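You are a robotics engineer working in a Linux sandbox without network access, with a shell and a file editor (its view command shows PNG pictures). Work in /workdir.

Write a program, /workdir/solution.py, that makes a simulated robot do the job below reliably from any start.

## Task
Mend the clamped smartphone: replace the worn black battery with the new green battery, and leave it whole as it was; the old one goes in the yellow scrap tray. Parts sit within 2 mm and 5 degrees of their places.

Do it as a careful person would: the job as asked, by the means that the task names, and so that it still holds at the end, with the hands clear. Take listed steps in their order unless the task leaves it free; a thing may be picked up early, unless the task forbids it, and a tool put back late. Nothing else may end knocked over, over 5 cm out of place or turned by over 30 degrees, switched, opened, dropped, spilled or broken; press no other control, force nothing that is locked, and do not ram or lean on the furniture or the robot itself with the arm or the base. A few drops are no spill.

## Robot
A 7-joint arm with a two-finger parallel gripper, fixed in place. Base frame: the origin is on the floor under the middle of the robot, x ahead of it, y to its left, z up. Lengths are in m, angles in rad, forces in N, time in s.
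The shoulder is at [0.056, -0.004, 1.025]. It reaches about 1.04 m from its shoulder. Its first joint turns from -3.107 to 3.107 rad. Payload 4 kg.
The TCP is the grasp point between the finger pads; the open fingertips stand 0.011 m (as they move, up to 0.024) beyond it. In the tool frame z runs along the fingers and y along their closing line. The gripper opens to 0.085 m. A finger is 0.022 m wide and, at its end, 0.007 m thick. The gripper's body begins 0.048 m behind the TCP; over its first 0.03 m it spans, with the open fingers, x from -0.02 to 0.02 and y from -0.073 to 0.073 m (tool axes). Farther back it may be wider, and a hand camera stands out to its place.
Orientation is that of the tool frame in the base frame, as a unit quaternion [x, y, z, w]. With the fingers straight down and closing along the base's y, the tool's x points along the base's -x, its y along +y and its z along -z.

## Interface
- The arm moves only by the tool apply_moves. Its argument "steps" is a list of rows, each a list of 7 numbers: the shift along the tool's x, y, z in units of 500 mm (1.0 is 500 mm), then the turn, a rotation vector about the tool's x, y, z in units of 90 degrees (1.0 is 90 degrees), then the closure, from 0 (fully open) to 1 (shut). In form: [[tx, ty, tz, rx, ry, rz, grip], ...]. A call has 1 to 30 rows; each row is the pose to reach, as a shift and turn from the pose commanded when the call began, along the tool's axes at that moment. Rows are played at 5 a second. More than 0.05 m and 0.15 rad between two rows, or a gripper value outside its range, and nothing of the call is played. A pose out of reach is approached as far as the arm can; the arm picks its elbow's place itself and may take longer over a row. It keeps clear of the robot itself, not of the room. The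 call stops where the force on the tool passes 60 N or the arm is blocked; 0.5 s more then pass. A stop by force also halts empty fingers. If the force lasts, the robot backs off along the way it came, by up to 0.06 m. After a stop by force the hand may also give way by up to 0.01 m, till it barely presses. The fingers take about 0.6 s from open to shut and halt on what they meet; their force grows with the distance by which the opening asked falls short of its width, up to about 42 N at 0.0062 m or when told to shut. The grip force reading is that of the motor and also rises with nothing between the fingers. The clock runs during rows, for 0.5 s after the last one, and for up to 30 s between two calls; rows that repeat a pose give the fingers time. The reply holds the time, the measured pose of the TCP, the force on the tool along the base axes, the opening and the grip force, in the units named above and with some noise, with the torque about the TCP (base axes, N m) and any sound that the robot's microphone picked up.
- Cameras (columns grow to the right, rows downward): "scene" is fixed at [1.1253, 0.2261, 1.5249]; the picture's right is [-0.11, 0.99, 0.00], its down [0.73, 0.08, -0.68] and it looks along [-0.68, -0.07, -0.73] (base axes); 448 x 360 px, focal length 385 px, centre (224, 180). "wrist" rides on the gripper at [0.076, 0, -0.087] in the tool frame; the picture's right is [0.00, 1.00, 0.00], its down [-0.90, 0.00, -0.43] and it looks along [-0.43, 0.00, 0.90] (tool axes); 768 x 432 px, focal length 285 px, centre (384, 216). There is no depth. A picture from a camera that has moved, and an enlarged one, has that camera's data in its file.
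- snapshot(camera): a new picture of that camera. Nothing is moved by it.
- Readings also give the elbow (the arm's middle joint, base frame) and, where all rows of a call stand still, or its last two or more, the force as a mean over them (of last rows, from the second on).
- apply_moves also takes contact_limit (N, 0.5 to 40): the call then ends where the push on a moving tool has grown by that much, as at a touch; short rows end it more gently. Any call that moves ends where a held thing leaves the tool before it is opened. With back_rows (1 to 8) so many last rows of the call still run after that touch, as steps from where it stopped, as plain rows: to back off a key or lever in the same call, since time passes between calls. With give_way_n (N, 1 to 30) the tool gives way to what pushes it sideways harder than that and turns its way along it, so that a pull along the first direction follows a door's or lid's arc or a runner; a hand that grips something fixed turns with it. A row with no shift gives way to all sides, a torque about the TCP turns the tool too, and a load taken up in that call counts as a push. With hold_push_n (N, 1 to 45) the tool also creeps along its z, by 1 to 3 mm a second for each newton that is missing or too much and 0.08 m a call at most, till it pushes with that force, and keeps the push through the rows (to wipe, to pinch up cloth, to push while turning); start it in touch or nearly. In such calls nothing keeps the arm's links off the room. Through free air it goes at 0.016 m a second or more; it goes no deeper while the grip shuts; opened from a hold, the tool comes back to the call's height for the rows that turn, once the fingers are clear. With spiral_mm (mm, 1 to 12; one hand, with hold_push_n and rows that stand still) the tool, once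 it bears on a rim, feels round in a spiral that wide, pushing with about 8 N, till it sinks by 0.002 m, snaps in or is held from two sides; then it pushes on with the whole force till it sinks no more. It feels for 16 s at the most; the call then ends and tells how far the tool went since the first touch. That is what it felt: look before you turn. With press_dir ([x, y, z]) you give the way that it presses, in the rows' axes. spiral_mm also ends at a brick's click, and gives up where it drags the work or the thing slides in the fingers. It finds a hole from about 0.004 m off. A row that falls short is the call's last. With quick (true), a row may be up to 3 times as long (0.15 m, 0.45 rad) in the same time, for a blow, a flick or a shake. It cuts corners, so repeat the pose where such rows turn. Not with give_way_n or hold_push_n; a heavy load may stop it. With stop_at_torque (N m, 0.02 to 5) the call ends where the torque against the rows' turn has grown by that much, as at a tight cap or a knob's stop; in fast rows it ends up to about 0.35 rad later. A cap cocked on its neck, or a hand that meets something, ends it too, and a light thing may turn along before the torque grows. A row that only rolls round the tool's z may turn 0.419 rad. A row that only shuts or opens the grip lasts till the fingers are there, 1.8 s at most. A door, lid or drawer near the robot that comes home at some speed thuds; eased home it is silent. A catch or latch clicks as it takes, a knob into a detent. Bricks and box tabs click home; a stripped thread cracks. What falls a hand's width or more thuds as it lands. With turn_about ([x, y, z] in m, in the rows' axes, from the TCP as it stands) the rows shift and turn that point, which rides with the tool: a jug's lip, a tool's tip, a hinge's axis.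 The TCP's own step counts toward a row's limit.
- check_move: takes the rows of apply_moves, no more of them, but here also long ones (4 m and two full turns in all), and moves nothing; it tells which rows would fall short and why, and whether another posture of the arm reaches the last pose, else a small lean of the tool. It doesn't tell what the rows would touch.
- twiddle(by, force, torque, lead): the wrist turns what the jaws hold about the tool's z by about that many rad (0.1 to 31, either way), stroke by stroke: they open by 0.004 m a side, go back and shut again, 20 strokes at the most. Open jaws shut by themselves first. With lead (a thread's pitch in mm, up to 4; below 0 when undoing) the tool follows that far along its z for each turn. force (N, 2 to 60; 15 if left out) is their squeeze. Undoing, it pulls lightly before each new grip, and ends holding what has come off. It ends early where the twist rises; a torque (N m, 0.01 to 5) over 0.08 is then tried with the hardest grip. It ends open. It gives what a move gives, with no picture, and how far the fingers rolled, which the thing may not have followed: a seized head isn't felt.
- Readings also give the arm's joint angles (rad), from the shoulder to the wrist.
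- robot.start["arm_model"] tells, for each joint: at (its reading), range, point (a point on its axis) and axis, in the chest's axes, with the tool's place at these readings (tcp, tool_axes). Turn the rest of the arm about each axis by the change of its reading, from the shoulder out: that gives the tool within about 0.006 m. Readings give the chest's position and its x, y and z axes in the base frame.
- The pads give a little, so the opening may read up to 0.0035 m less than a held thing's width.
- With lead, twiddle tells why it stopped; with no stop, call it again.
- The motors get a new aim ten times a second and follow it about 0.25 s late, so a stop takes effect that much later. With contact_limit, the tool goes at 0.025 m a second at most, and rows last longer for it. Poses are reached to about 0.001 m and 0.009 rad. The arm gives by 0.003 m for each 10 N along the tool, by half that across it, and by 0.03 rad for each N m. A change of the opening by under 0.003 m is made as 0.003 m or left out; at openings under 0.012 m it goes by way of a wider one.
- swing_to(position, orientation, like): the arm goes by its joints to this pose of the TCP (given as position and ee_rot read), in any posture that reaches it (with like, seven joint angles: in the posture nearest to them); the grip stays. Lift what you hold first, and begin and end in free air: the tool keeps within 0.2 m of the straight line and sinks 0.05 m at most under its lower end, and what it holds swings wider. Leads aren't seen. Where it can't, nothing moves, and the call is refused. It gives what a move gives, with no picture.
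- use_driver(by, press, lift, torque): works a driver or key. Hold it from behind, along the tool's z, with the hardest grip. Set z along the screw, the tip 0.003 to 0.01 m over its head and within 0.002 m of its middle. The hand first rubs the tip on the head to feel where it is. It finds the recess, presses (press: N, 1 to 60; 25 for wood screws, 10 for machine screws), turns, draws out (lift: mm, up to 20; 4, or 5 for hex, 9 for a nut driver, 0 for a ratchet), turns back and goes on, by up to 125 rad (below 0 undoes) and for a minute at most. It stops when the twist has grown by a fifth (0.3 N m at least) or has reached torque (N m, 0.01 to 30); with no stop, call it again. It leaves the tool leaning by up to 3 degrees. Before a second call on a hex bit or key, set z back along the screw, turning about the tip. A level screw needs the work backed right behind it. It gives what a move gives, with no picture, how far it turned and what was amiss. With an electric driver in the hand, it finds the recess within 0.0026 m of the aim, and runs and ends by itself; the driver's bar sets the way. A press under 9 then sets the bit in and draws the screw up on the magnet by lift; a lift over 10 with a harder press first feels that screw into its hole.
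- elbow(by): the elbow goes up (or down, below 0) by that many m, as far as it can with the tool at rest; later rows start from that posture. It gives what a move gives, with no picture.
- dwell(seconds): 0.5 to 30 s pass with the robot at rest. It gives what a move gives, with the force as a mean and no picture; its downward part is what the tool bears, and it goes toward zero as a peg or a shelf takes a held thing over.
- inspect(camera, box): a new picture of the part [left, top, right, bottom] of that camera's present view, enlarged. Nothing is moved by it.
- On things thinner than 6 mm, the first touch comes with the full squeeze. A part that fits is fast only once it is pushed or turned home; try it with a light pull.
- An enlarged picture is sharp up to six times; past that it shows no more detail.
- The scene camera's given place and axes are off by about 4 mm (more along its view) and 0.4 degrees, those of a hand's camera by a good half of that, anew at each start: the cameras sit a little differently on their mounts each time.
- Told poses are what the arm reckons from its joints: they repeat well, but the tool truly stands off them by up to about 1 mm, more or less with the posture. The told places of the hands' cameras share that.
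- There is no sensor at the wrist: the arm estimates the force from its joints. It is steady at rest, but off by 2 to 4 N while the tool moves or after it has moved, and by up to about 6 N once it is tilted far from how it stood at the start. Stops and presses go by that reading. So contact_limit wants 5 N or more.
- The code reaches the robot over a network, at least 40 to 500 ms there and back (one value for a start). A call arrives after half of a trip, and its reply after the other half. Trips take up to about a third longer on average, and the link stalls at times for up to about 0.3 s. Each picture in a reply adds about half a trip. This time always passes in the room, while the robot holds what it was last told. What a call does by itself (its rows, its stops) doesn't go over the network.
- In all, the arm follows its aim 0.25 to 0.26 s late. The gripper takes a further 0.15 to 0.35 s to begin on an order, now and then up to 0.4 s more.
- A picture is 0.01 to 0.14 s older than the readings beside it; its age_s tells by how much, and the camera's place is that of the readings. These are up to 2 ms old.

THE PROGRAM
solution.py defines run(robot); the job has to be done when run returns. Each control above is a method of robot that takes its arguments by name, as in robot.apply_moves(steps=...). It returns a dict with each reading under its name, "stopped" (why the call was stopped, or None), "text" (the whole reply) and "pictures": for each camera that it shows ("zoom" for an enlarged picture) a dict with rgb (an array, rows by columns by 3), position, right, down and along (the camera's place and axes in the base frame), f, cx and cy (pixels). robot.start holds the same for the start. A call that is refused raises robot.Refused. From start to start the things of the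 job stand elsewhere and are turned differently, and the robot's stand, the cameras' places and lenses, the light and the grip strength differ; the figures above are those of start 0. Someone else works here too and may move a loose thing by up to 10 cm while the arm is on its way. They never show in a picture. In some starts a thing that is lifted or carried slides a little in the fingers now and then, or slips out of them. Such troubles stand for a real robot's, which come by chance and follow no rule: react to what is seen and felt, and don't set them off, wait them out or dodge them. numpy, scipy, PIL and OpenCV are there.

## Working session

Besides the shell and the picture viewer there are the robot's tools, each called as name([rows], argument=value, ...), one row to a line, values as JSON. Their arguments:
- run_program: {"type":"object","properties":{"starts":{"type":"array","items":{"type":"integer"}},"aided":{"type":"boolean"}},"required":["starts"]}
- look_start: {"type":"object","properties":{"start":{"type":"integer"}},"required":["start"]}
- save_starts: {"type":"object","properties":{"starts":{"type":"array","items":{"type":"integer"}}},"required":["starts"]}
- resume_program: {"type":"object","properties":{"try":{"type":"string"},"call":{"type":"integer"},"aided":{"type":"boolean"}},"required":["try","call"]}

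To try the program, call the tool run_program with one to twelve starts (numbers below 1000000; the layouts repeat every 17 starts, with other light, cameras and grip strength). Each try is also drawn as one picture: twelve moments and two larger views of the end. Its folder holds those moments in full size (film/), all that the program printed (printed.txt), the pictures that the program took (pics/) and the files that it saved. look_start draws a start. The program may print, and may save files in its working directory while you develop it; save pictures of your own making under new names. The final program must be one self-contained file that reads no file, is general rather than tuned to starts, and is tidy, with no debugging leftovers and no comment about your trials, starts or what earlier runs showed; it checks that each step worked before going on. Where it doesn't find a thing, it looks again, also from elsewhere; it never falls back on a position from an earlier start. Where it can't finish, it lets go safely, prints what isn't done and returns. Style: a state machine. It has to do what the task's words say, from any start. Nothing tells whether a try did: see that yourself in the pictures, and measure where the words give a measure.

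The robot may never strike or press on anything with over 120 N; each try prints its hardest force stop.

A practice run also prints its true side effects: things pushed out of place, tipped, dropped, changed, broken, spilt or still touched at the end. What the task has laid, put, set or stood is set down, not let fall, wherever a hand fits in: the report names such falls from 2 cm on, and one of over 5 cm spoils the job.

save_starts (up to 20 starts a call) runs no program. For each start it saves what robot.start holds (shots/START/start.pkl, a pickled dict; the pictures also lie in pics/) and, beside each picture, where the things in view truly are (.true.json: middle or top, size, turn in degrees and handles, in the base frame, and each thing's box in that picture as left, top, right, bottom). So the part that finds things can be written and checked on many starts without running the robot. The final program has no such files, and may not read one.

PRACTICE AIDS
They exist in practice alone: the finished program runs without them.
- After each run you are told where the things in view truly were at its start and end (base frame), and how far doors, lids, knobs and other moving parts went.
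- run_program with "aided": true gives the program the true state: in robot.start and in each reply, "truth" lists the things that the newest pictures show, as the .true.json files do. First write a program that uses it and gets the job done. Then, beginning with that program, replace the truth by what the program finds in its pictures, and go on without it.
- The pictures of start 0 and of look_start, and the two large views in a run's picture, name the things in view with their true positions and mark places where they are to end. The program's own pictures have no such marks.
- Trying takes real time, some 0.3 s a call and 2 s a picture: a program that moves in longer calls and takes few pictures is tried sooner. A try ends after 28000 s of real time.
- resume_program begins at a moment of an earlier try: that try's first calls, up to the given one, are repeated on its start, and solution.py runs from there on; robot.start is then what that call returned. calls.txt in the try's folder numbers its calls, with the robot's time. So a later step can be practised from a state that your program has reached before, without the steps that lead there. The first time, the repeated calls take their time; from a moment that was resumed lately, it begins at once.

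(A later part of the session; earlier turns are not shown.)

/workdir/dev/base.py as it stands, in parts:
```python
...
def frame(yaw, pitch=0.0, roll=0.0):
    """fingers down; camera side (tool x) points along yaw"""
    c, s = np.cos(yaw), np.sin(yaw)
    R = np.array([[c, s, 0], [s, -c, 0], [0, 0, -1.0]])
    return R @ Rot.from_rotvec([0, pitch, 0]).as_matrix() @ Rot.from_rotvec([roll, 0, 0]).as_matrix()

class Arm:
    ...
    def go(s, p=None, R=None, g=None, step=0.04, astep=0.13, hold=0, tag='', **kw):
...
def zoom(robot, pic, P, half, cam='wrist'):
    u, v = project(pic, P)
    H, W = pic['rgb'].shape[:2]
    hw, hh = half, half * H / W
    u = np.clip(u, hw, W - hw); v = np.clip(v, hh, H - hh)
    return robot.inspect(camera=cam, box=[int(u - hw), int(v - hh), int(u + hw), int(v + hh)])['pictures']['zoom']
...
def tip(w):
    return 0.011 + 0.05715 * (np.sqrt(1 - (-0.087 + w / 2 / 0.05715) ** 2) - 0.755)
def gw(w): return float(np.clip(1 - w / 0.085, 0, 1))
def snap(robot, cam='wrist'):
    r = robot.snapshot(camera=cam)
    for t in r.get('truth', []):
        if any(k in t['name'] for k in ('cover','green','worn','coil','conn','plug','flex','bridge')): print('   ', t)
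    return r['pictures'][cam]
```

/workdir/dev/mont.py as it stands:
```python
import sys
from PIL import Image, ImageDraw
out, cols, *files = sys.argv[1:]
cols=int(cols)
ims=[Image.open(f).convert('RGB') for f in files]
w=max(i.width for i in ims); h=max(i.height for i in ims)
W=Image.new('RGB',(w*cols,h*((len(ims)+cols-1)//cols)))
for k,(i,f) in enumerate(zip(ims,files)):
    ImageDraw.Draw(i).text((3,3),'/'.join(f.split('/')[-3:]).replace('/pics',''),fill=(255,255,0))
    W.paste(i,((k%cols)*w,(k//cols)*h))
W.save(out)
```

```bash
cd /workdir; grep -v "^    {" runs/005_start0/printed.txt; python3 dev/mont.py pics/m.png 2 $(ls runs/005_start0/pics/*.png | tail -n +3 | head -6);  python3 dev/mont.py pics/m2.png 2 $(ls runs/005_start0/pics/*.png | tail -n 6)
```

```text
above t 3.1 p [0.4207, 0.4076, 0.8995] err [-0.3  0.6 -0.5] F [-0.4, -0.6, -0.5] T [0.22, 0.06, 0.04] w 0.055 gf 0.1 []
near t 4.1 p [0.4213, 0.4064, 0.8295] err [ 0.3 -0.6 -0.5] F [0.4, -1.6, 0.3] T [0.3, 0.08, 0.06] w 0.055 gf 0.1 []
down t 5.2 p [0.4211, 0.4068, 0.8188] err [ 0.1 -0.2 -0.7] F [0.1, -1.0, 1.0] T [0.18, 0.02, -0.04] w 0.055 gf 0.0 []
shut t 7.0 p [0.421, 0.4065, 0.8192] err [ 0.  -0.5 -0.3] F [-1.0, -2.4, 1.7] T [0.12, 0.06, -0.1] w 0.0352 gf 41.7 ['mean force: [-0.51, -1.85, 1.46]']
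pull t 8.4 p [0.421, 0.4064, 0.8192] err [ 0.  -0.6 -2.3] F [0.3, -0.5, -4.3] T [0.16, 0.01, -0.1] w 0.0352 gf 42.2 ['mean force: [0.41, -0.51, -3.66]']
pull t 9.6 p [0.421, 0.4064, 0.8192] err [ 0.  -0.6 -4.3] F [0.7, -0.1, -10.4] T [0.19, -0.01, -0.1] w 0.0352 gf 41.1 ['mean force: [0.95, 0.22, -9.55]']
pull t 10.8 p [0.4212, 0.4067, 0.8257] err [ 0.2 -0.3  0.2] F [0.8, -0.7, 0.4] T [0.0, 0.18, 0.04] w 0.0352 gf 41.5 ['mean force: [0.39, -0.66, 0.85]', 'heard: pop']
pull t 12.0 p [0.4212, 0.4063, 0.8274] err [ 0.2 -0.7 -0.1] F [0.8, -0.6, -0.2] T [-0.08, 0.33, 0.06] w 0.0352 gf 41.6 ['mean force: [0.7, -0.54, -0.01]']
pull t 13.2 p [0.4211, 0.4064, 0.8293] err [ 0.1 -0.6 -0.2] F [0.5, -0.5, 0.0] T [-0.06, 0.18, 0.14] w 0.0352 gf 41.5 ['mean force: [0.51, -0.53, 0.05]']
pull t 14.4 p [0.4211, 0.4064, 0.8312] err [ 0.1 -0.6 -0.3] F [0.5, -1.0, -0.4] T [-0.01, 0.08, 0.06] w 0.0352 gf 41.8 ['mean force: [0.49, -1.0, -0.42]']
pull t 15.7 p [0.421, 0.4063, 0.8331] err [ 0.  -0.7 -0.4] F [0.5, -1.1, -0.3] T [-0.01, 0.15, 0.05] w 0.0352 gf 42.0 ['mean force: [0.52, -1.02, -0.21]']
pull t 16.9 p [0.421, 0.4065, 0.8347] err [ 0.  -0.5 -0.8] F [0.5, -0.5, -0.7] T [-0.12, 0.19, 0.01] w 0.0352 gf 42.3 ['mean force: [0.5, -0.46, -0.58]']
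up t 18.1 p [0.4213, 0.4063, 0.8752] err [ 0.3 -0.7 -0.3] F [-2.2, 0.6, -0.9] T [-0.1, -0.18, 0.02] w 0.0352 gf 42.0 []
over t 19.8 p [0.2865, 0.5413, 0.8742] err [-0.1 -0.1 -1.3] F [0.6, -2.2, -0.5] T [0.32, 0.03, 0.18] w 0.0352 gf 41.9 []
lower t 21.0 p [0.2866, 0.5412, 0.8099] err [-0.  -0.2 -0.1] F [-1.9, 0.4, -0.7] T [-0.12, -0.09, -0.09] w 0.0352 gf 41.4 []
set t 22.8 p [0.2876, 0.5415, 0.8011] err [0. 0. 0.] F [-2.5, -0.8, -0.8] T [0.03, -0.33, 0.09] w 0.0352 gf 41.9 ["stopped in row 6: the force on the tool changed by as much as was asked; the commanded pose now lies on the row's line, as far along as the tool got"]
open t 24.0 p [0.2874, 0.5415, 0.8011] err [-0.2  0.   0. ] F [-2.5, -0.9, -0.8] T [0.03, -0.3, 0.08] w 0.0547 gf 0.1 ['mean force: [-2.55, -0.87, -0.82]']
up t 25.3 p [0.2863, 0.5412, 0.8816] err [-1.3 -0.3  0.5] F [-1.7, -0.3, 1.4] T [0.17, -0.41, -0.02] w 0.0547 gf 0.1 []
look t 27.7 p [0.4825, 0.3421, 0.8615] err [-2.1 -1.3  1.5] F [1.5, 1.2, -3.9] T [-0.1, 0.19, 0.16] w 0.0848 gf 0.0 []
look t 31.8 p [0.3703, 0.3562, 0.8418] err [-1.2 -1.3  1.8] F [-2.1, 1.1, -1.0] T [-0.09, -0.34, -0.23] w 0.0848 gf 0.2 []
look t 34.6 p [0.4484, 0.4342, 0.8423] err [-0.9 -1.1  2.3] F [1.0, -0.9, -0.9] T [0.07, 0.28, -0.2] w 0.0848 gf 0.0 []
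```

View /workdir/pics/m.png

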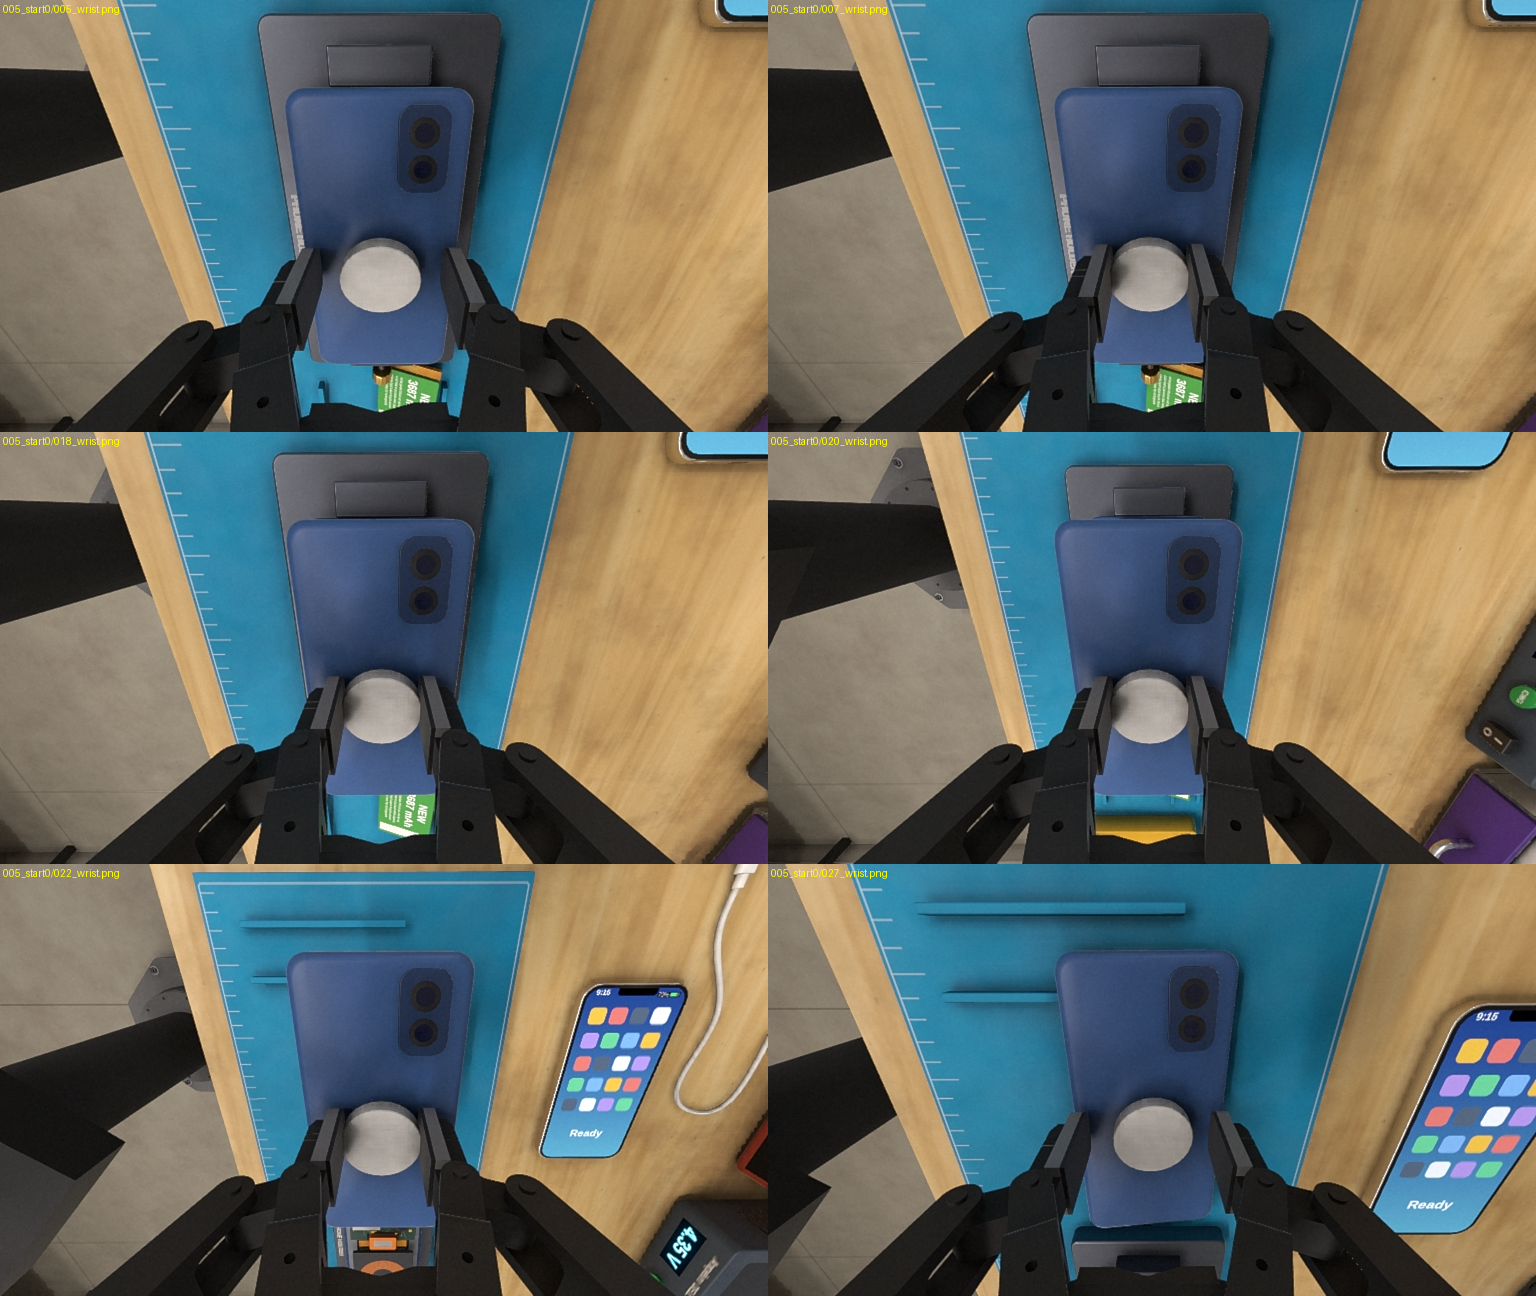

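View /workdir/pics/m2.png

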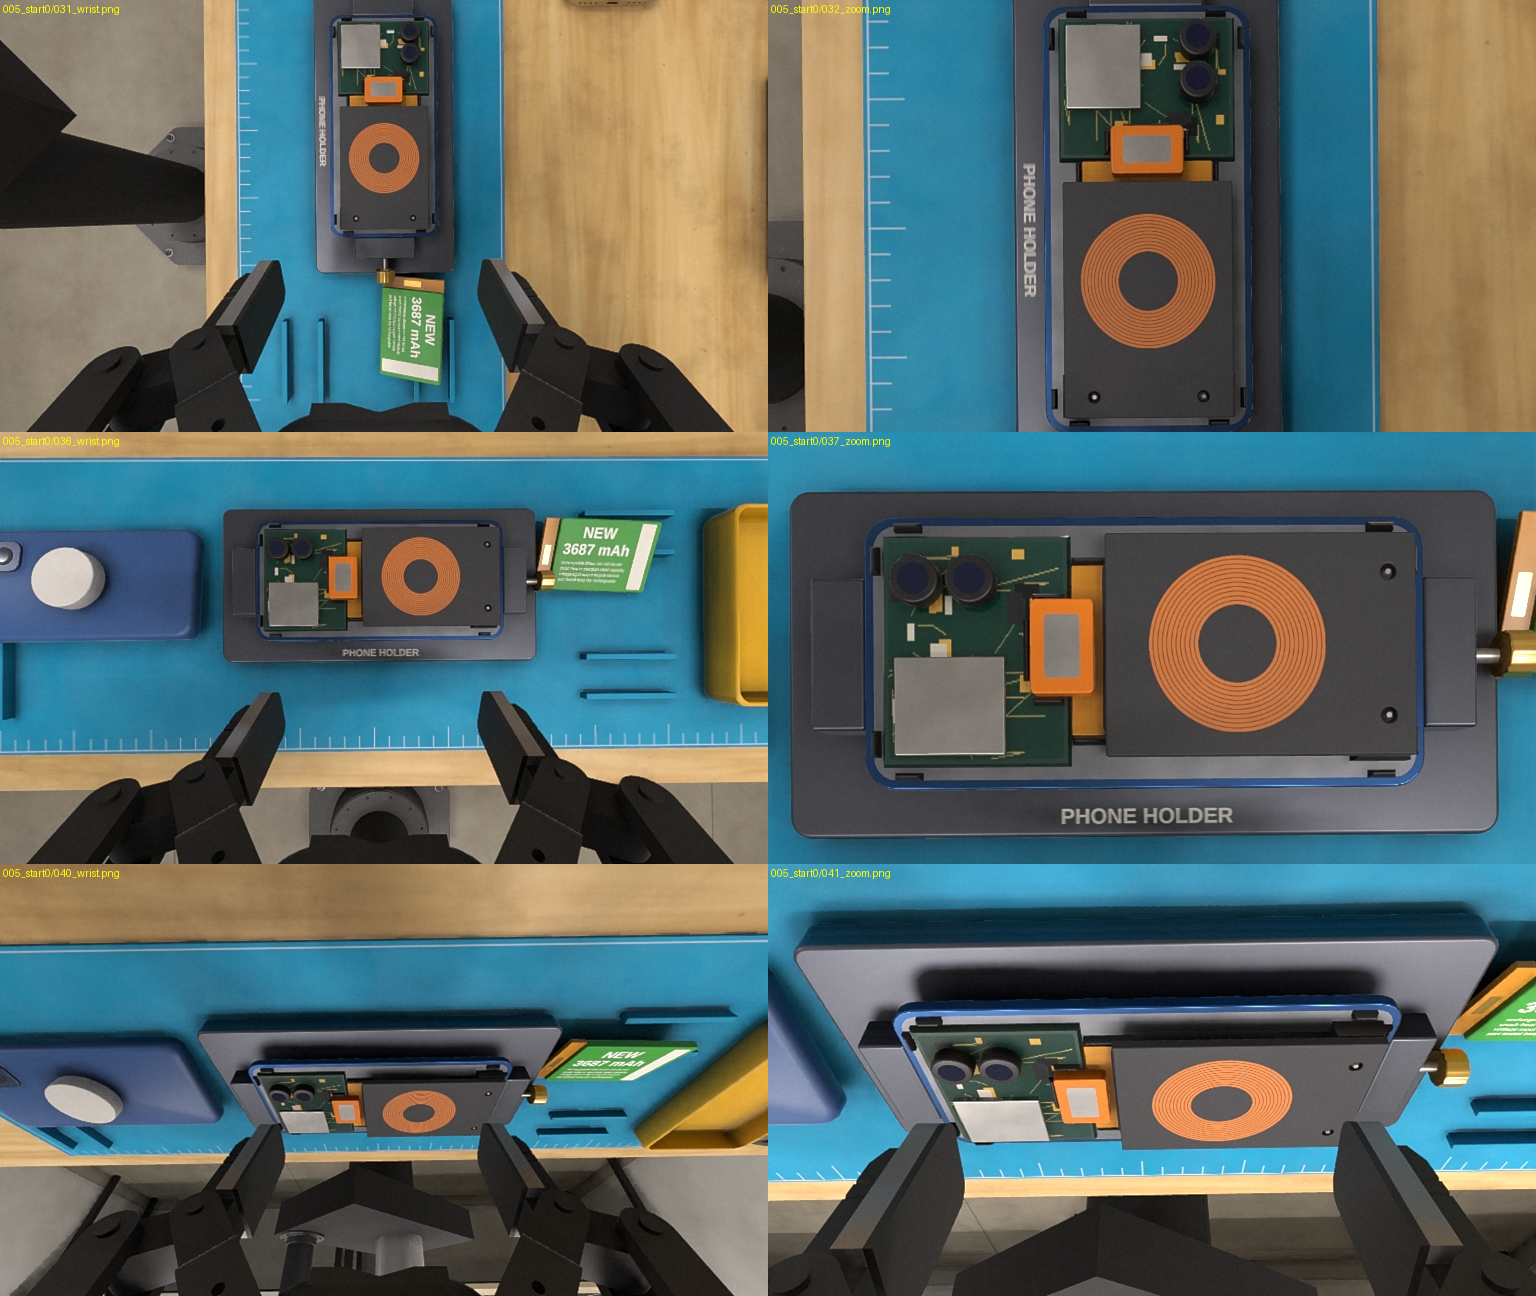

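```bash
cd /workdir; cat > dev/e1.py <<'EOF'
C = U*0.01 + V*0.585
def P(u, v, z): return C + U*u + V*v + Z*z
R0 = frame(np.radians(135)); R1 = frame(np.radians(45))
def views(a, robot):
    a.go(P(0.09, 0, 0.86), frame(np.radians(135), 0.45), g=0, tag='look')
    pic = snap(robot)
    zoom(robot, pic, P(0,0,0.79), 260)
    a.go(P(0,-0.07,0.83), frame(np.radians(45), 0.45), tag='look')
    pic = snap(robot)
    zoom(robot, pic, P(0,0,0.79), 170)
    a.go(P(0,0.03,0.83), frame(np.radians(45), -0.45), tag='look')
    pic = snap(robot)
    zoom(robot, pic, P(0,0,0.79), 220)
def take(a, robot, u, w, ztip, clear=0.012):
    a.go(P(u,0,0.85), R0, g=gw(w+clear), hold=1, tag='above')
    a.go(P(u,0,ztip+tip(w)+0.01), tag='near')
    a.go(P(u,0,ztip+tip(w)), step=0.005, contact_limit=8, tag='down')
    snap(robot)
    a.go(g=1, tag='shut')
    snap(robot)
    for k in range(4):
        a.go(a.p + Z*0.003, hold=1, tag='pull')
    a.go(P(u,0,0.84), tag='up')
    snap(robot)
def put(a, robot, u, v, R, w, z):
    a.go(P(u,v,a.p[2]), R, tag='over')
    a.go(P(u,v,z+0.008), tag='lower')
    a.go(P(u,v,z-0.006), step=0.003, contact_limit=6, tag='set')
    a.go(g=gw(w+0.012), tag='open')
    snap(robot)
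    a.go(P(u,v,0.85), tag='up')
    snap(robot)
def run(robot):
    a = Arm(robot)
    a.go(P(-0.15,0,0.98), R0, tag='hi'); snap(robot)
    a.go(P(-0.18,0,0.88), R0, tag='hi'); snap(robot)
    a.go(P(0.2,0,0.88), R0, tag='hi'); snap(robot)
    take(a, robot, 0, 0.036, 0.796)
    put(a, robot, -0.16, 0, R1, 0.036, 0.796)
    views(a, robot)
    take(a, robot, 0.029, 0.056, 0.7895)
    put(a, robot, -0.255, -0.02, R1, 0.056, 0.79)
    views(a, robot)
    take(a, robot, -0.0206, 0.024, 0.790)
    put(a, robot, -0.107, 0, R0, 0.024, 0.787)
    views(a, robot)
    take(a, robot, 0.017, 0.044, 0.787)
    put(a, robot, 0.26, -0.01, R1, 0.044, 0.79)
    views(a, robot)
EOF
cat dev/base.py dev/e1.py > solution.py
```

```text
(no output)
```

run_program(starts=[0], aided=true)

```text
start 0: the program ran to its end; ended at 141 s after 131 calls; force stops 0; side effects: none; picture: runs/006_start0/film.png
truly, at the start (base frame, m): new green battery middle [0.533, 0.32, 0.771], turned -47.0 degrees; phone back cover middle [0.421, 0.407, 0.797], turned -45.0 degrees; yellow scrap tray top [0.594, 0.211, 0.766], turned -45.0 degrees; scrap tray middle [0.594, 0.211, 0.772], turned -45.0 degrees; phone leaflet middle [0.767, 0.063, 0.829], turned -45.0 degrees
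truly, at the end (base frame, m): new green battery middle [0.533, 0.32, 0.771], turned -47.0 degrees; battery connector middle [0.406, 0.421, 0.792], turned -44.0 degrees; charging coil plate middle [0.225, 0.572, 0.77], turned -135.0 degrees; phone back cover middle [0.309, 0.52, 0.773], turned -135.0 degrees; worn black battery middle [0.582, 0.233, 0.772], turned -121.0 degrees; yellow scrap tray top [0.577, 0.229, 0.77], turned -32.0 degrees; white phone middle [0.421, 0.647, 0.764], turned 45.0 degrees; scrap tray middle [0.578, 0.229, 0.776], turned -32.0 degrees; battery tester switch middle [0.684, 0.542, 0.786], turned to -14.0 degrees (shut -14.0, open 14.0); charger lead middle [0.431, 0.762, 0.762]; battery tester middle [0.718, 0.654, 0.799], turned -45.0 degrees; tester contact lid middle [0.729, 0.665, 0.834], turned to -0.0 degrees (shut 0.0, open 105.0); UV lamp drawer middle [0.874, 0.499, 0.78], slid to 0.0 (shut 0.0, open 0.165)
truly, parts that move: tester charge key slides from 0 (shut) to 1 (open) mm: -0 at the start, -0 to -0 on the way, -0 at the end; battery tester switch turns from -14 (shut) to 14 (open) degrees: -14 at the start, -14 to -14 on the way, -14 at the end; warming plate dial turns from 0 (shut) to 180 (open) degrees: 0 at the start, 0 to 0 on the way, 0 at the end; warming plate switch turns from -14 (shut) to 14 (open) degrees: -14 at the start, -14 to -14 on the way, -14 at the end; UV lamp drawer slides from 0 (shut) to 165 (open) mm: 0 at the start, 0 to 0 on the way, 0 at the end; tester contact lid turns from 0 (shut) to 105 (open) degrees: -0 at the start, -0 to -0 on the way, -0 at the end
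33.2 p [0.4843, 0.3425, 0.8606] err [-0.1 -0.4  0.6] F [-0.3, 0.2, -3.2] T [0.27, 0.08, 0.09] w 0.0851 gf 0.0 []
    {'name': 'new green battery', 'centre': [0.533, 0.32, 0.771], 'size': [0.072, 0.044, 0.005], 'yaw': -47.0, 'tilt': 17, 'foot_top_z': [0.762, 0.78]}
    {'name': 'battery connector', 'centre': [0.406, 0.421, 0.792], 'size': [0.016, 0.024, 0.004], 'yaw': -44.0, 'tilt': 0, 'foot_top_z': [0.79, 0.794]}
    {'name': 'phone back cover', 'centre': [0.309, 0.52, 0.773], 'size': [0.147, 0.072, 0.021], 'yaw': -135.0, 'tilt': 0, 'foot_top_z': [0.762, 0.783]}
    {'name': 'worn black battery', 'centre': [0.582, 0.233, 0.772], 'size': [0.072, 0.044, 0.005], 'yaw': -121.0, 'tilt': 5, 'foot_top_z': [0.768, 0.777]}
look t 137.4 p [0.3715, 0.3567, 0.8306] err [ 0.3 -0.4  0.6] F [-2.5, 3.0, -0.6] T [-0.3, -0.21, -0.38] w 0.0851 gf 0.1 []
    {'name': 'new green battery', 'centre': [0.533, 0.32, 0.771], 'size': [0.072, 0.044, 0.005], 'yaw': -47.0, 'tilt': 17, 'foot_top_z': [0.762, 0.78]}
    {'name': 'battery connector', 'centre': [0.406, 0.421, 0.792], 'size': [0.016, 0.024, 0.004], 'yaw': -44.0, 'tilt': 0, 'foot_top_z': [0.79, 0.794]}
    {'name': 'charging coil plate', 'centre': [0.225, 0.572, 0.77], 'size': [0.078, 0.056, 0.003], 'yaw': -135.0, 'tilt': 0, 'foot_top_z': [0.769, 0.772]}
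    {'name': 'phone back cover', 'centre': [0.309, 0.52, 0.773], 'size': [0.147, 0.072, 0.021], 'yaw': -135.0, 'tilt': 0, 'foot_top_z': [0.762, 0.783]}
    {'name': 'worn black battery', 'centre': [0.582, 0.233, 0.772], 'size': [0.072, 0.044, 0.005], 'yaw': -121.0, 'tilt': 5, 'foot_top_z': [0.768, 0.777]}
look t 140.8 p [0.4416, 0.4271, 0.831] err [-0.3 -0.7  1. ] F [0.9, -1.9, -3.6] T [0.03, 0.35, -0.18] w 0.0851 gf 0.0 []
    {'name': 'new green battery', 'centre': [0.533, 0.32, 0.771], 'size': [0.072, 0.044, 0.005], 'yaw': -47.0, 'tilt': 17, 'foot_top_z': [0.762, 0.78]}
    {'name': 'battery connector', 'centre': [0.406, 0.421, 0.792], 'size': [0.016, 0.024, 0.004], 'yaw': -44.0, 'tilt': 0, 'foot_top_z': [0.79, 0.794]}
    {'name': 'charging coil plate', 'centre': [0.225, 0.572, 0.77], 'size': [0.078, 0.056, 0.003], 'yaw': -135.0, 'tilt': 0, 'foot_top_z': [0.769, 0.772]}
    {'name': 'phone back cover', 'centre': [0.309, 0.52, 0.773], 'size': [0.147, 0.072, 0.021], 'yaw': -135.0, 'tilt': 0, 'foot_top_z': [0.762, 0.783]}
    {'name': 'worn black battery', 'centre': [0.582, 0.233, 0.772], 'size': [0.072, 0.044, 0.005], 'yaw': -121.0, 'tilt': 5, 'foot_top_z': [0.768, 0.777]}
```

```bash
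cd /workdir; grep -v "^    {" runs/006_start0/printed.txt | sed -e 's/T \[[^]]*\]//' -e 's/; the commanded pose.*got//' -e "s/'mean force[^']*'//" | grep -v ^look; ls runs/006_start0/pics/*.png | xargs -n1 basename | tr '\n' ' '
```

```text
hi t 4.1 p [0.3156, 0.5116, 0.9802] err [ 0.9 -1.1  0.2] F [1.1, -0.5, -1.2]  w 0.0851 gf 0.1 []
hi t 5.5 p [0.2939, 0.5335, 0.8795] err [ 0.5 -0.4 -0.5] F [-0.4, 0.1, 0.3]  w 0.0851 gf 0.0 []
hi t 9.1 p [0.5615, 0.2662, 0.8801] err [-0.6  1.   0.1] F [-1.7, 0.7, -0.9]  w 0.0851 gf 0.0 []
above t 12.0 p [0.4215, 0.406, 0.8497] err [ 0.8 -0.6 -0.3] F [0.7, 0.1, -2.7]  w 0.048 gf 0.1 []
near t 12.8 p [0.4214, 0.4064, 0.8286] err [ 0.7 -0.2 -0.9] F [-0.4, 0.2, -0.3]  w 0.048 gf 0.0 []
down t 14.0 p [0.4214, 0.4065, 0.8193] err [ 0.7 -0.1 -0.2] F [-0.2, -0.2, -0.8]  w 0.048 gf 0.0 []
shut t 15.9 p [0.4211, 0.4063, 0.8196] err [ 0.4 -0.3  0.1] F [0.2, -0.3, -0.7]  w 0.0352 gf 41.9 []
pull t 17.1 p [0.4211, 0.4063, 0.8196] err [ 0.4 -0.3 -2.9] F [0.9, 1.0, -8.4]  w 0.0352 gf 41.9 []
pull t 18.9 p [0.4208, 0.4061, 0.8239] err [ 0.1 -0.5 -1.6] F [-1.5, 1.1, -0.6]  w 0.0352 gf 42.0 ['heard: pop']
pull t 19.9 p [0.4212, 0.4063, 0.8271] err [ 0.5 -0.3 -1.4] F [-0.9, 0.4, -0.6]  w 0.0352 gf 42.2 []
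pull t 20.9 p [0.4208, 0.4057, 0.8305] err [ 0.1 -0.9 -1. ] F [-1.5, 0.4, -1.0]  w 0.0352 gf 42.1 []
up t 21.7 p [0.4207, 0.406, 0.839] err [-0.  -0.6 -1. ] F [-1.0, -0.9, -1.6]  w 0.0352 gf 41.9 []
over t 26.6 p [0.3082, 0.5184, 0.8392] err [ 0.6 -1.3 -0.8] F [-2.6, -1.0, -1.3]  w 0.0352 gf 41.6 []
lower t 27.4 p [0.3083, 0.5201, 0.804] err [0.7 0.4 0. ] F [-2.6, 1.3, 0.2]  w 0.0352 gf 41.9 []
set t 29.1 p [0.3083, 0.5192, 0.7951] err [0. 0. 0.] F [-1.4, 1.0, 0.3]  w 0.0352 gf 41.8 ["stopped in row 5: the force on the tool changed by as much as was asked"]
open t 30.3 p [0.3084, 0.5192, 0.7952] err [0.1 0.  0.1] F [-1.3, 0.9, 0.2]  w 0.048 gf 0.0 []
up t 31.5 p [0.3069, 0.5193, 0.8498] err [-0.7 -0.4 -0.2] F [-1.7, -2.0, -1.0]  w 0.048 gf 0.0 []
above t 47.1 p [0.4417, 0.3868, 0.85] err [0.5 0.7 0. ] F [-0.7, -0.5, -0.6]  w 0.0678 gf 0.1 []
near t 48.0 p [0.4412, 0.3868, 0.8196] err [-0.   0.7 -0.1] F [-1.6, 0.0, -0.5]  w 0.0678 gf 0.1 []
down t 49.2 p [0.4407, 0.3868, 0.8094] err [-0.5  0.7 -0.3] F [-1.3, -0.9, -0.3]  w 0.0678 gf 0.0 []
shut t 51.1 p [0.4406, 0.3869, 0.8099] err [-0.6  0.8  0.2] F [-1.3, -0.9, 0.0]  w 0.056 gf 41.5 []
pull t 52.3 p [0.4406, 0.3869, 0.8099] err [-0.6  0.8 -2.8] F [-0.2, 0.4, -7.4]  w 0.056 gf 41.4 []
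pull t 53.3 p [0.4406, 0.3869, 0.8099] err [-0.6  0.8 -5.8] F [0.8, 1.5, -13.4]  w 0.056 gf 41.6 []
pull t 55.1 p [0.4414, 0.3858, 0.8175] err [ 0.2 -0.3 -1.2] F [-1.9, -0.4, 0.3]  w 0.056 gf 41.8 ['heard: pop']
pull t 56.9 p [0.4408, 0.3867, 0.8214] err [-0.4  0.6 -0.3] F [-2.0, -0.4, -1.6]  w 0.056 gf 41.6 []
up t 57.7 p [0.4416, 0.3863, 0.8398] err [ 0.4  0.2 -0.2] F [-2.5, -0.4, -2.2]  w 0.056 gf 42.3 []
over t 61.8 p [0.225, 0.5723, 0.84] err [-1.3 -0.5  0. ] F [-0.7, 0.1, -1.3]  w 0.056 gf 41.9 []
lower t 62.8 p [0.2256, 0.5726, 0.7979] err [-0.7 -0.2 -0.1] F [-1.0, 0.4, 1.8]  w 0.056 gf 41.1 []
set t 64.6 p [0.2252, 0.5722, 0.7876] err [0. 0. 0.] F [-1.8, 0.1, 0.9]  w 0.056 gf 41.9 ["stopped in row 5: the force on the tool changed by as much as was asked"]
open t 65.8 p [0.2253, 0.5722, 0.7876] err [0.1 0.  0. ] F [-1.7, 0.3, 0.8]  w 0.0678 gf 0.2 []
up t 67.0 p [0.2263, 0.5725, 0.85] err [ 0.  -0.3  0. ] F [-1.1, -1.6, -2.0]  w 0.0675 gf 0.0 []
above t 82.7 p [0.4061, 0.4213, 0.8511] err [-0.1  0.1  1.1] F [-2.3, -0.8, 0.6]  w 0.0355 gf 0.1 []
near t 83.5 p [0.4056, 0.4212, 0.8257] err [-0.6  0.   1.1] F [-0.7, -0.8, -0.6]  w 0.0355 gf 0.1 []
down t 84.7 p [0.4059, 0.4217, 0.8159] err [-0.3  0.5  1.3] F [-2.2, -0.4, -0.5]  w 0.0355 gf 0.1 []
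shut t 86.1 p [0.4059, 0.4217, 0.8167] err [-0.3  0.5  2.1] F [-2.0, -0.1, 1.5]  w 0.0 gf 32.2 []
pull t 87.2 p [0.4058, 0.4205, 0.8185] err [0. 0. 0.] F [-2.2, -0.7, -0.5]  w 0.0 gf 33.5 ['stopped in row 2: the held thing left the tool; the commanded pose is now the measured one']
pull t 88.2 p [0.4062, 0.4206, 0.8217] err [0.4 0.1 0.2] F [-2.1, -0.9, -1.4]  w 0.0 gf 33.4 []
pull t 89.2 p [0.4061, 0.4207, 0.8247] err [0.3 0.2 0.2] F [-1.7, -0.6, -2.3]  w 0.0 gf 34.2 []
pull t 90.2 p [0.406, 0.4207, 0.8276] err [0.2 0.2 0.1] F [-2.2, -0.6, -2.2]  w 0.0 gf 33.6 []
up t 91.0 p [0.4067, 0.421, 0.8399] err [ 0.5 -0.2 -0.1] F [-1.0, 0.3, -2.0]  w 0.0 gf 33.4 []
over t 92.3 p [0.3458, 0.4826, 0.84] err [0.7 0.4 0. ] F [-1.5, -1.0, -0.7]  w 0.0 gf 33.1 []
lower t 93.4 p [0.3456, 0.4827, 0.7977] err [0.5 0.5 2.7] F [-1.3, -2.6, 4.9]  w 0.0 gf 33.6 []
set t 94.6 p [0.3454, 0.4826, 0.7977] err [0. 0. 0.] F [-1.8, -1.6, 1.1]  w 0.0 gf 33.4 ["stopped in row 3: the force on the tool changed by as much as was asked"]
open t 95.8 p [0.3454, 0.4826, 0.7976] err [ 0.   0.  -0.1] F [-1.6, -0.9, -0.1]  w 0.0358 gf 0.2 []
up t 96.9 p [0.3443, 0.4816, 0.8503] err [-0.8 -0.6  0.3] F [0.1, -0.2, -2.1]  w 0.0358 gf 0.1 []
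above t 110.9 p [0.4325, 0.3939, 0.8496] err [-0.2 -0.7 -0.4] F [-0.7, -0.4, -2.4]  w 0.0563 gf 0.0 []
near t 111.7 p [0.4335, 0.3942, 0.8197] err [ 0.8 -0.4  0.3] F [-1.7, -0.5, -0.3]  w 0.0563 gf 0.0 []
down t 112.9 p [0.4332, 0.3947, 0.8096] err [0.5 0.1 0.2] F [-1.6, 1.2, 1.1]  w 0.0563 gf 0.1 []
shut t 114.8 p [0.4332, 0.3947, 0.8097] err [0.5 0.1 0.3] F [-1.6, 1.2, 1.1]  w 0.0442 gf 42.1 []
pull t 115.9 p [0.433, 0.3945, 0.8099] err [ 0.3 -0.1 -2.5] F [-0.7, 2.2, -5.9]  w 0.0442 gf 41.4 []
pull t 116.9 p [0.4329, 0.3945, 0.8156] err [ 0.2 -0.1  0.2] F [-0.9, 1.2, -0.8]  w 0.0442 gf 42.0 ['heard: pop']
pull t 117.9 p [0.433, 0.3946, 0.8187] err [0.3 0.  0.3] F [-0.7, 0.9, -1.5]  w 0.0442 gf 41.5 []
pull t 118.9 p [0.4328, 0.3944, 0.8216] err [ 0.1 -0.2  0.2] F [-0.5, 0.6, -1.9]  w 0.0442 gf 41.7 []
up t 119.7 p [0.4321, 0.3942, 0.8393] err [-0.6 -0.4 -0.7] F [-1.1, 0.6, -2.2]  w 0.0442 gf 41.7 []
over t 123.8 p [0.5983, 0.2162, 0.8402] err [0.8 0.5 0.2] F [-2.3, -0.2, -0.1]  w 0.0442 gf 41.1 []
lower t 124.8 p [0.5982, 0.2165, 0.7975] err [ 0.7  0.8 -0.5] F [-2.8, -0.3, -1.5]  w 0.0442 gf 41.8 []
set t 126.6 p [0.5982, 0.2168, 0.7894] err [0. 0. 0.] F [-1.9, -0.3, -0.5]  w 0.0442 gf 41.8 ["stopped in row 5: the force on the tool changed by as much as was asked"]
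open t 127.8 p [0.5981, 0.2168, 0.7889] err [-0.1  0.  -0.5] F [-2.0, 0.0, -1.9]  w 0.0557 gf 0.0 []
up t 129.0 p [0.5969, 0.2147, 0.8495] err [-0.6 -1.  -0.5] F [-0.9, 0.4, -3.4]  w 0.0557 gf 0.0 []
000_scene.png 000_wrist.png 002_wrist.png 005_wrist.png 007_wrist.png 012_wrist.png 014_wrist.png 021_wrist.png 028_wrist.png 031_wrist.png 034_wrist.png 035_zoom.png 039_wrist.png 040_zoom.png 042_wrist.png 043_zoom.png 049_wrist.png 052_wrist.png 059_wrist.png 066_wrist.png 068_wrist.png 072_wrist.png 073_zoom.png 076_wrist.png 078_zoom.png 080_wrist.png 081_zoom.png 087_wrist.png 089_wrist.png 096_wrist.png 102_wrist.png 104_wrist.png 107_wrist.png 108_zoom.png 111_wrist.png 112_zoom.png 115_wrist.png 116_zoom.png 122_wrist.png 124_wrist.png 131_wrist.png 138_wrist.png 140_wrist.png 143_wrist.png 145_zoom.png 148_wrist.png 149_zoom.png 152_wrist.png 153_zoom.png 
```

View /workdir/runs/006_start0/film.png

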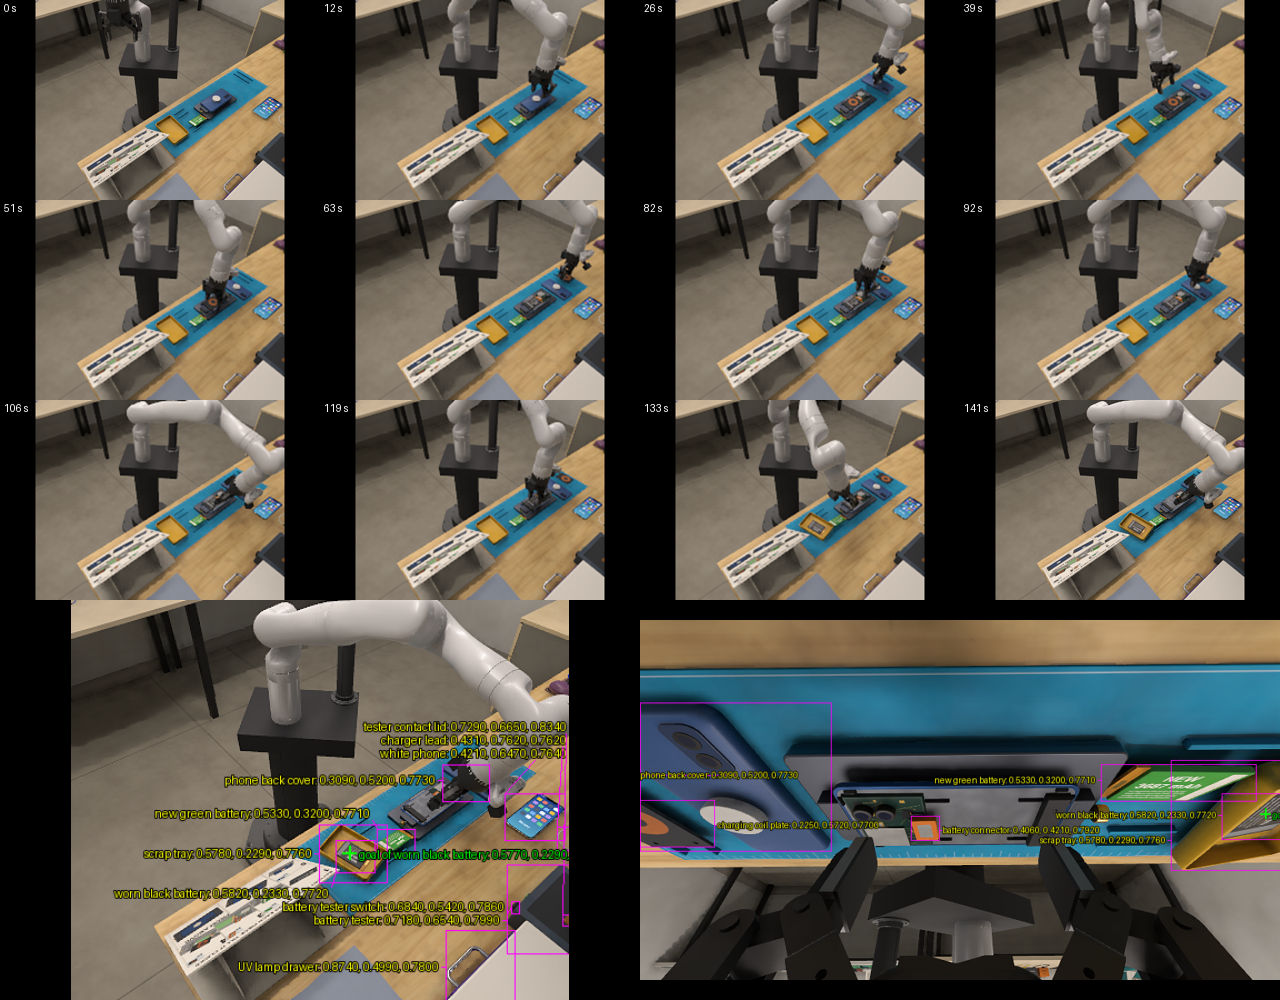

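```bash
cd /workdir; R=runs/006_start0/pics; python3 dev/mont.py pics/m.png 2 $R/{049,052,059,087,089,122,124,131,138,140}_wrist.png;  python3 dev/mont.py pics/m2.png 2 $R/{073,078,081,112,149,153}_zoom.png $R/{002,005}_wrist.png
```

```text
(no output)
```

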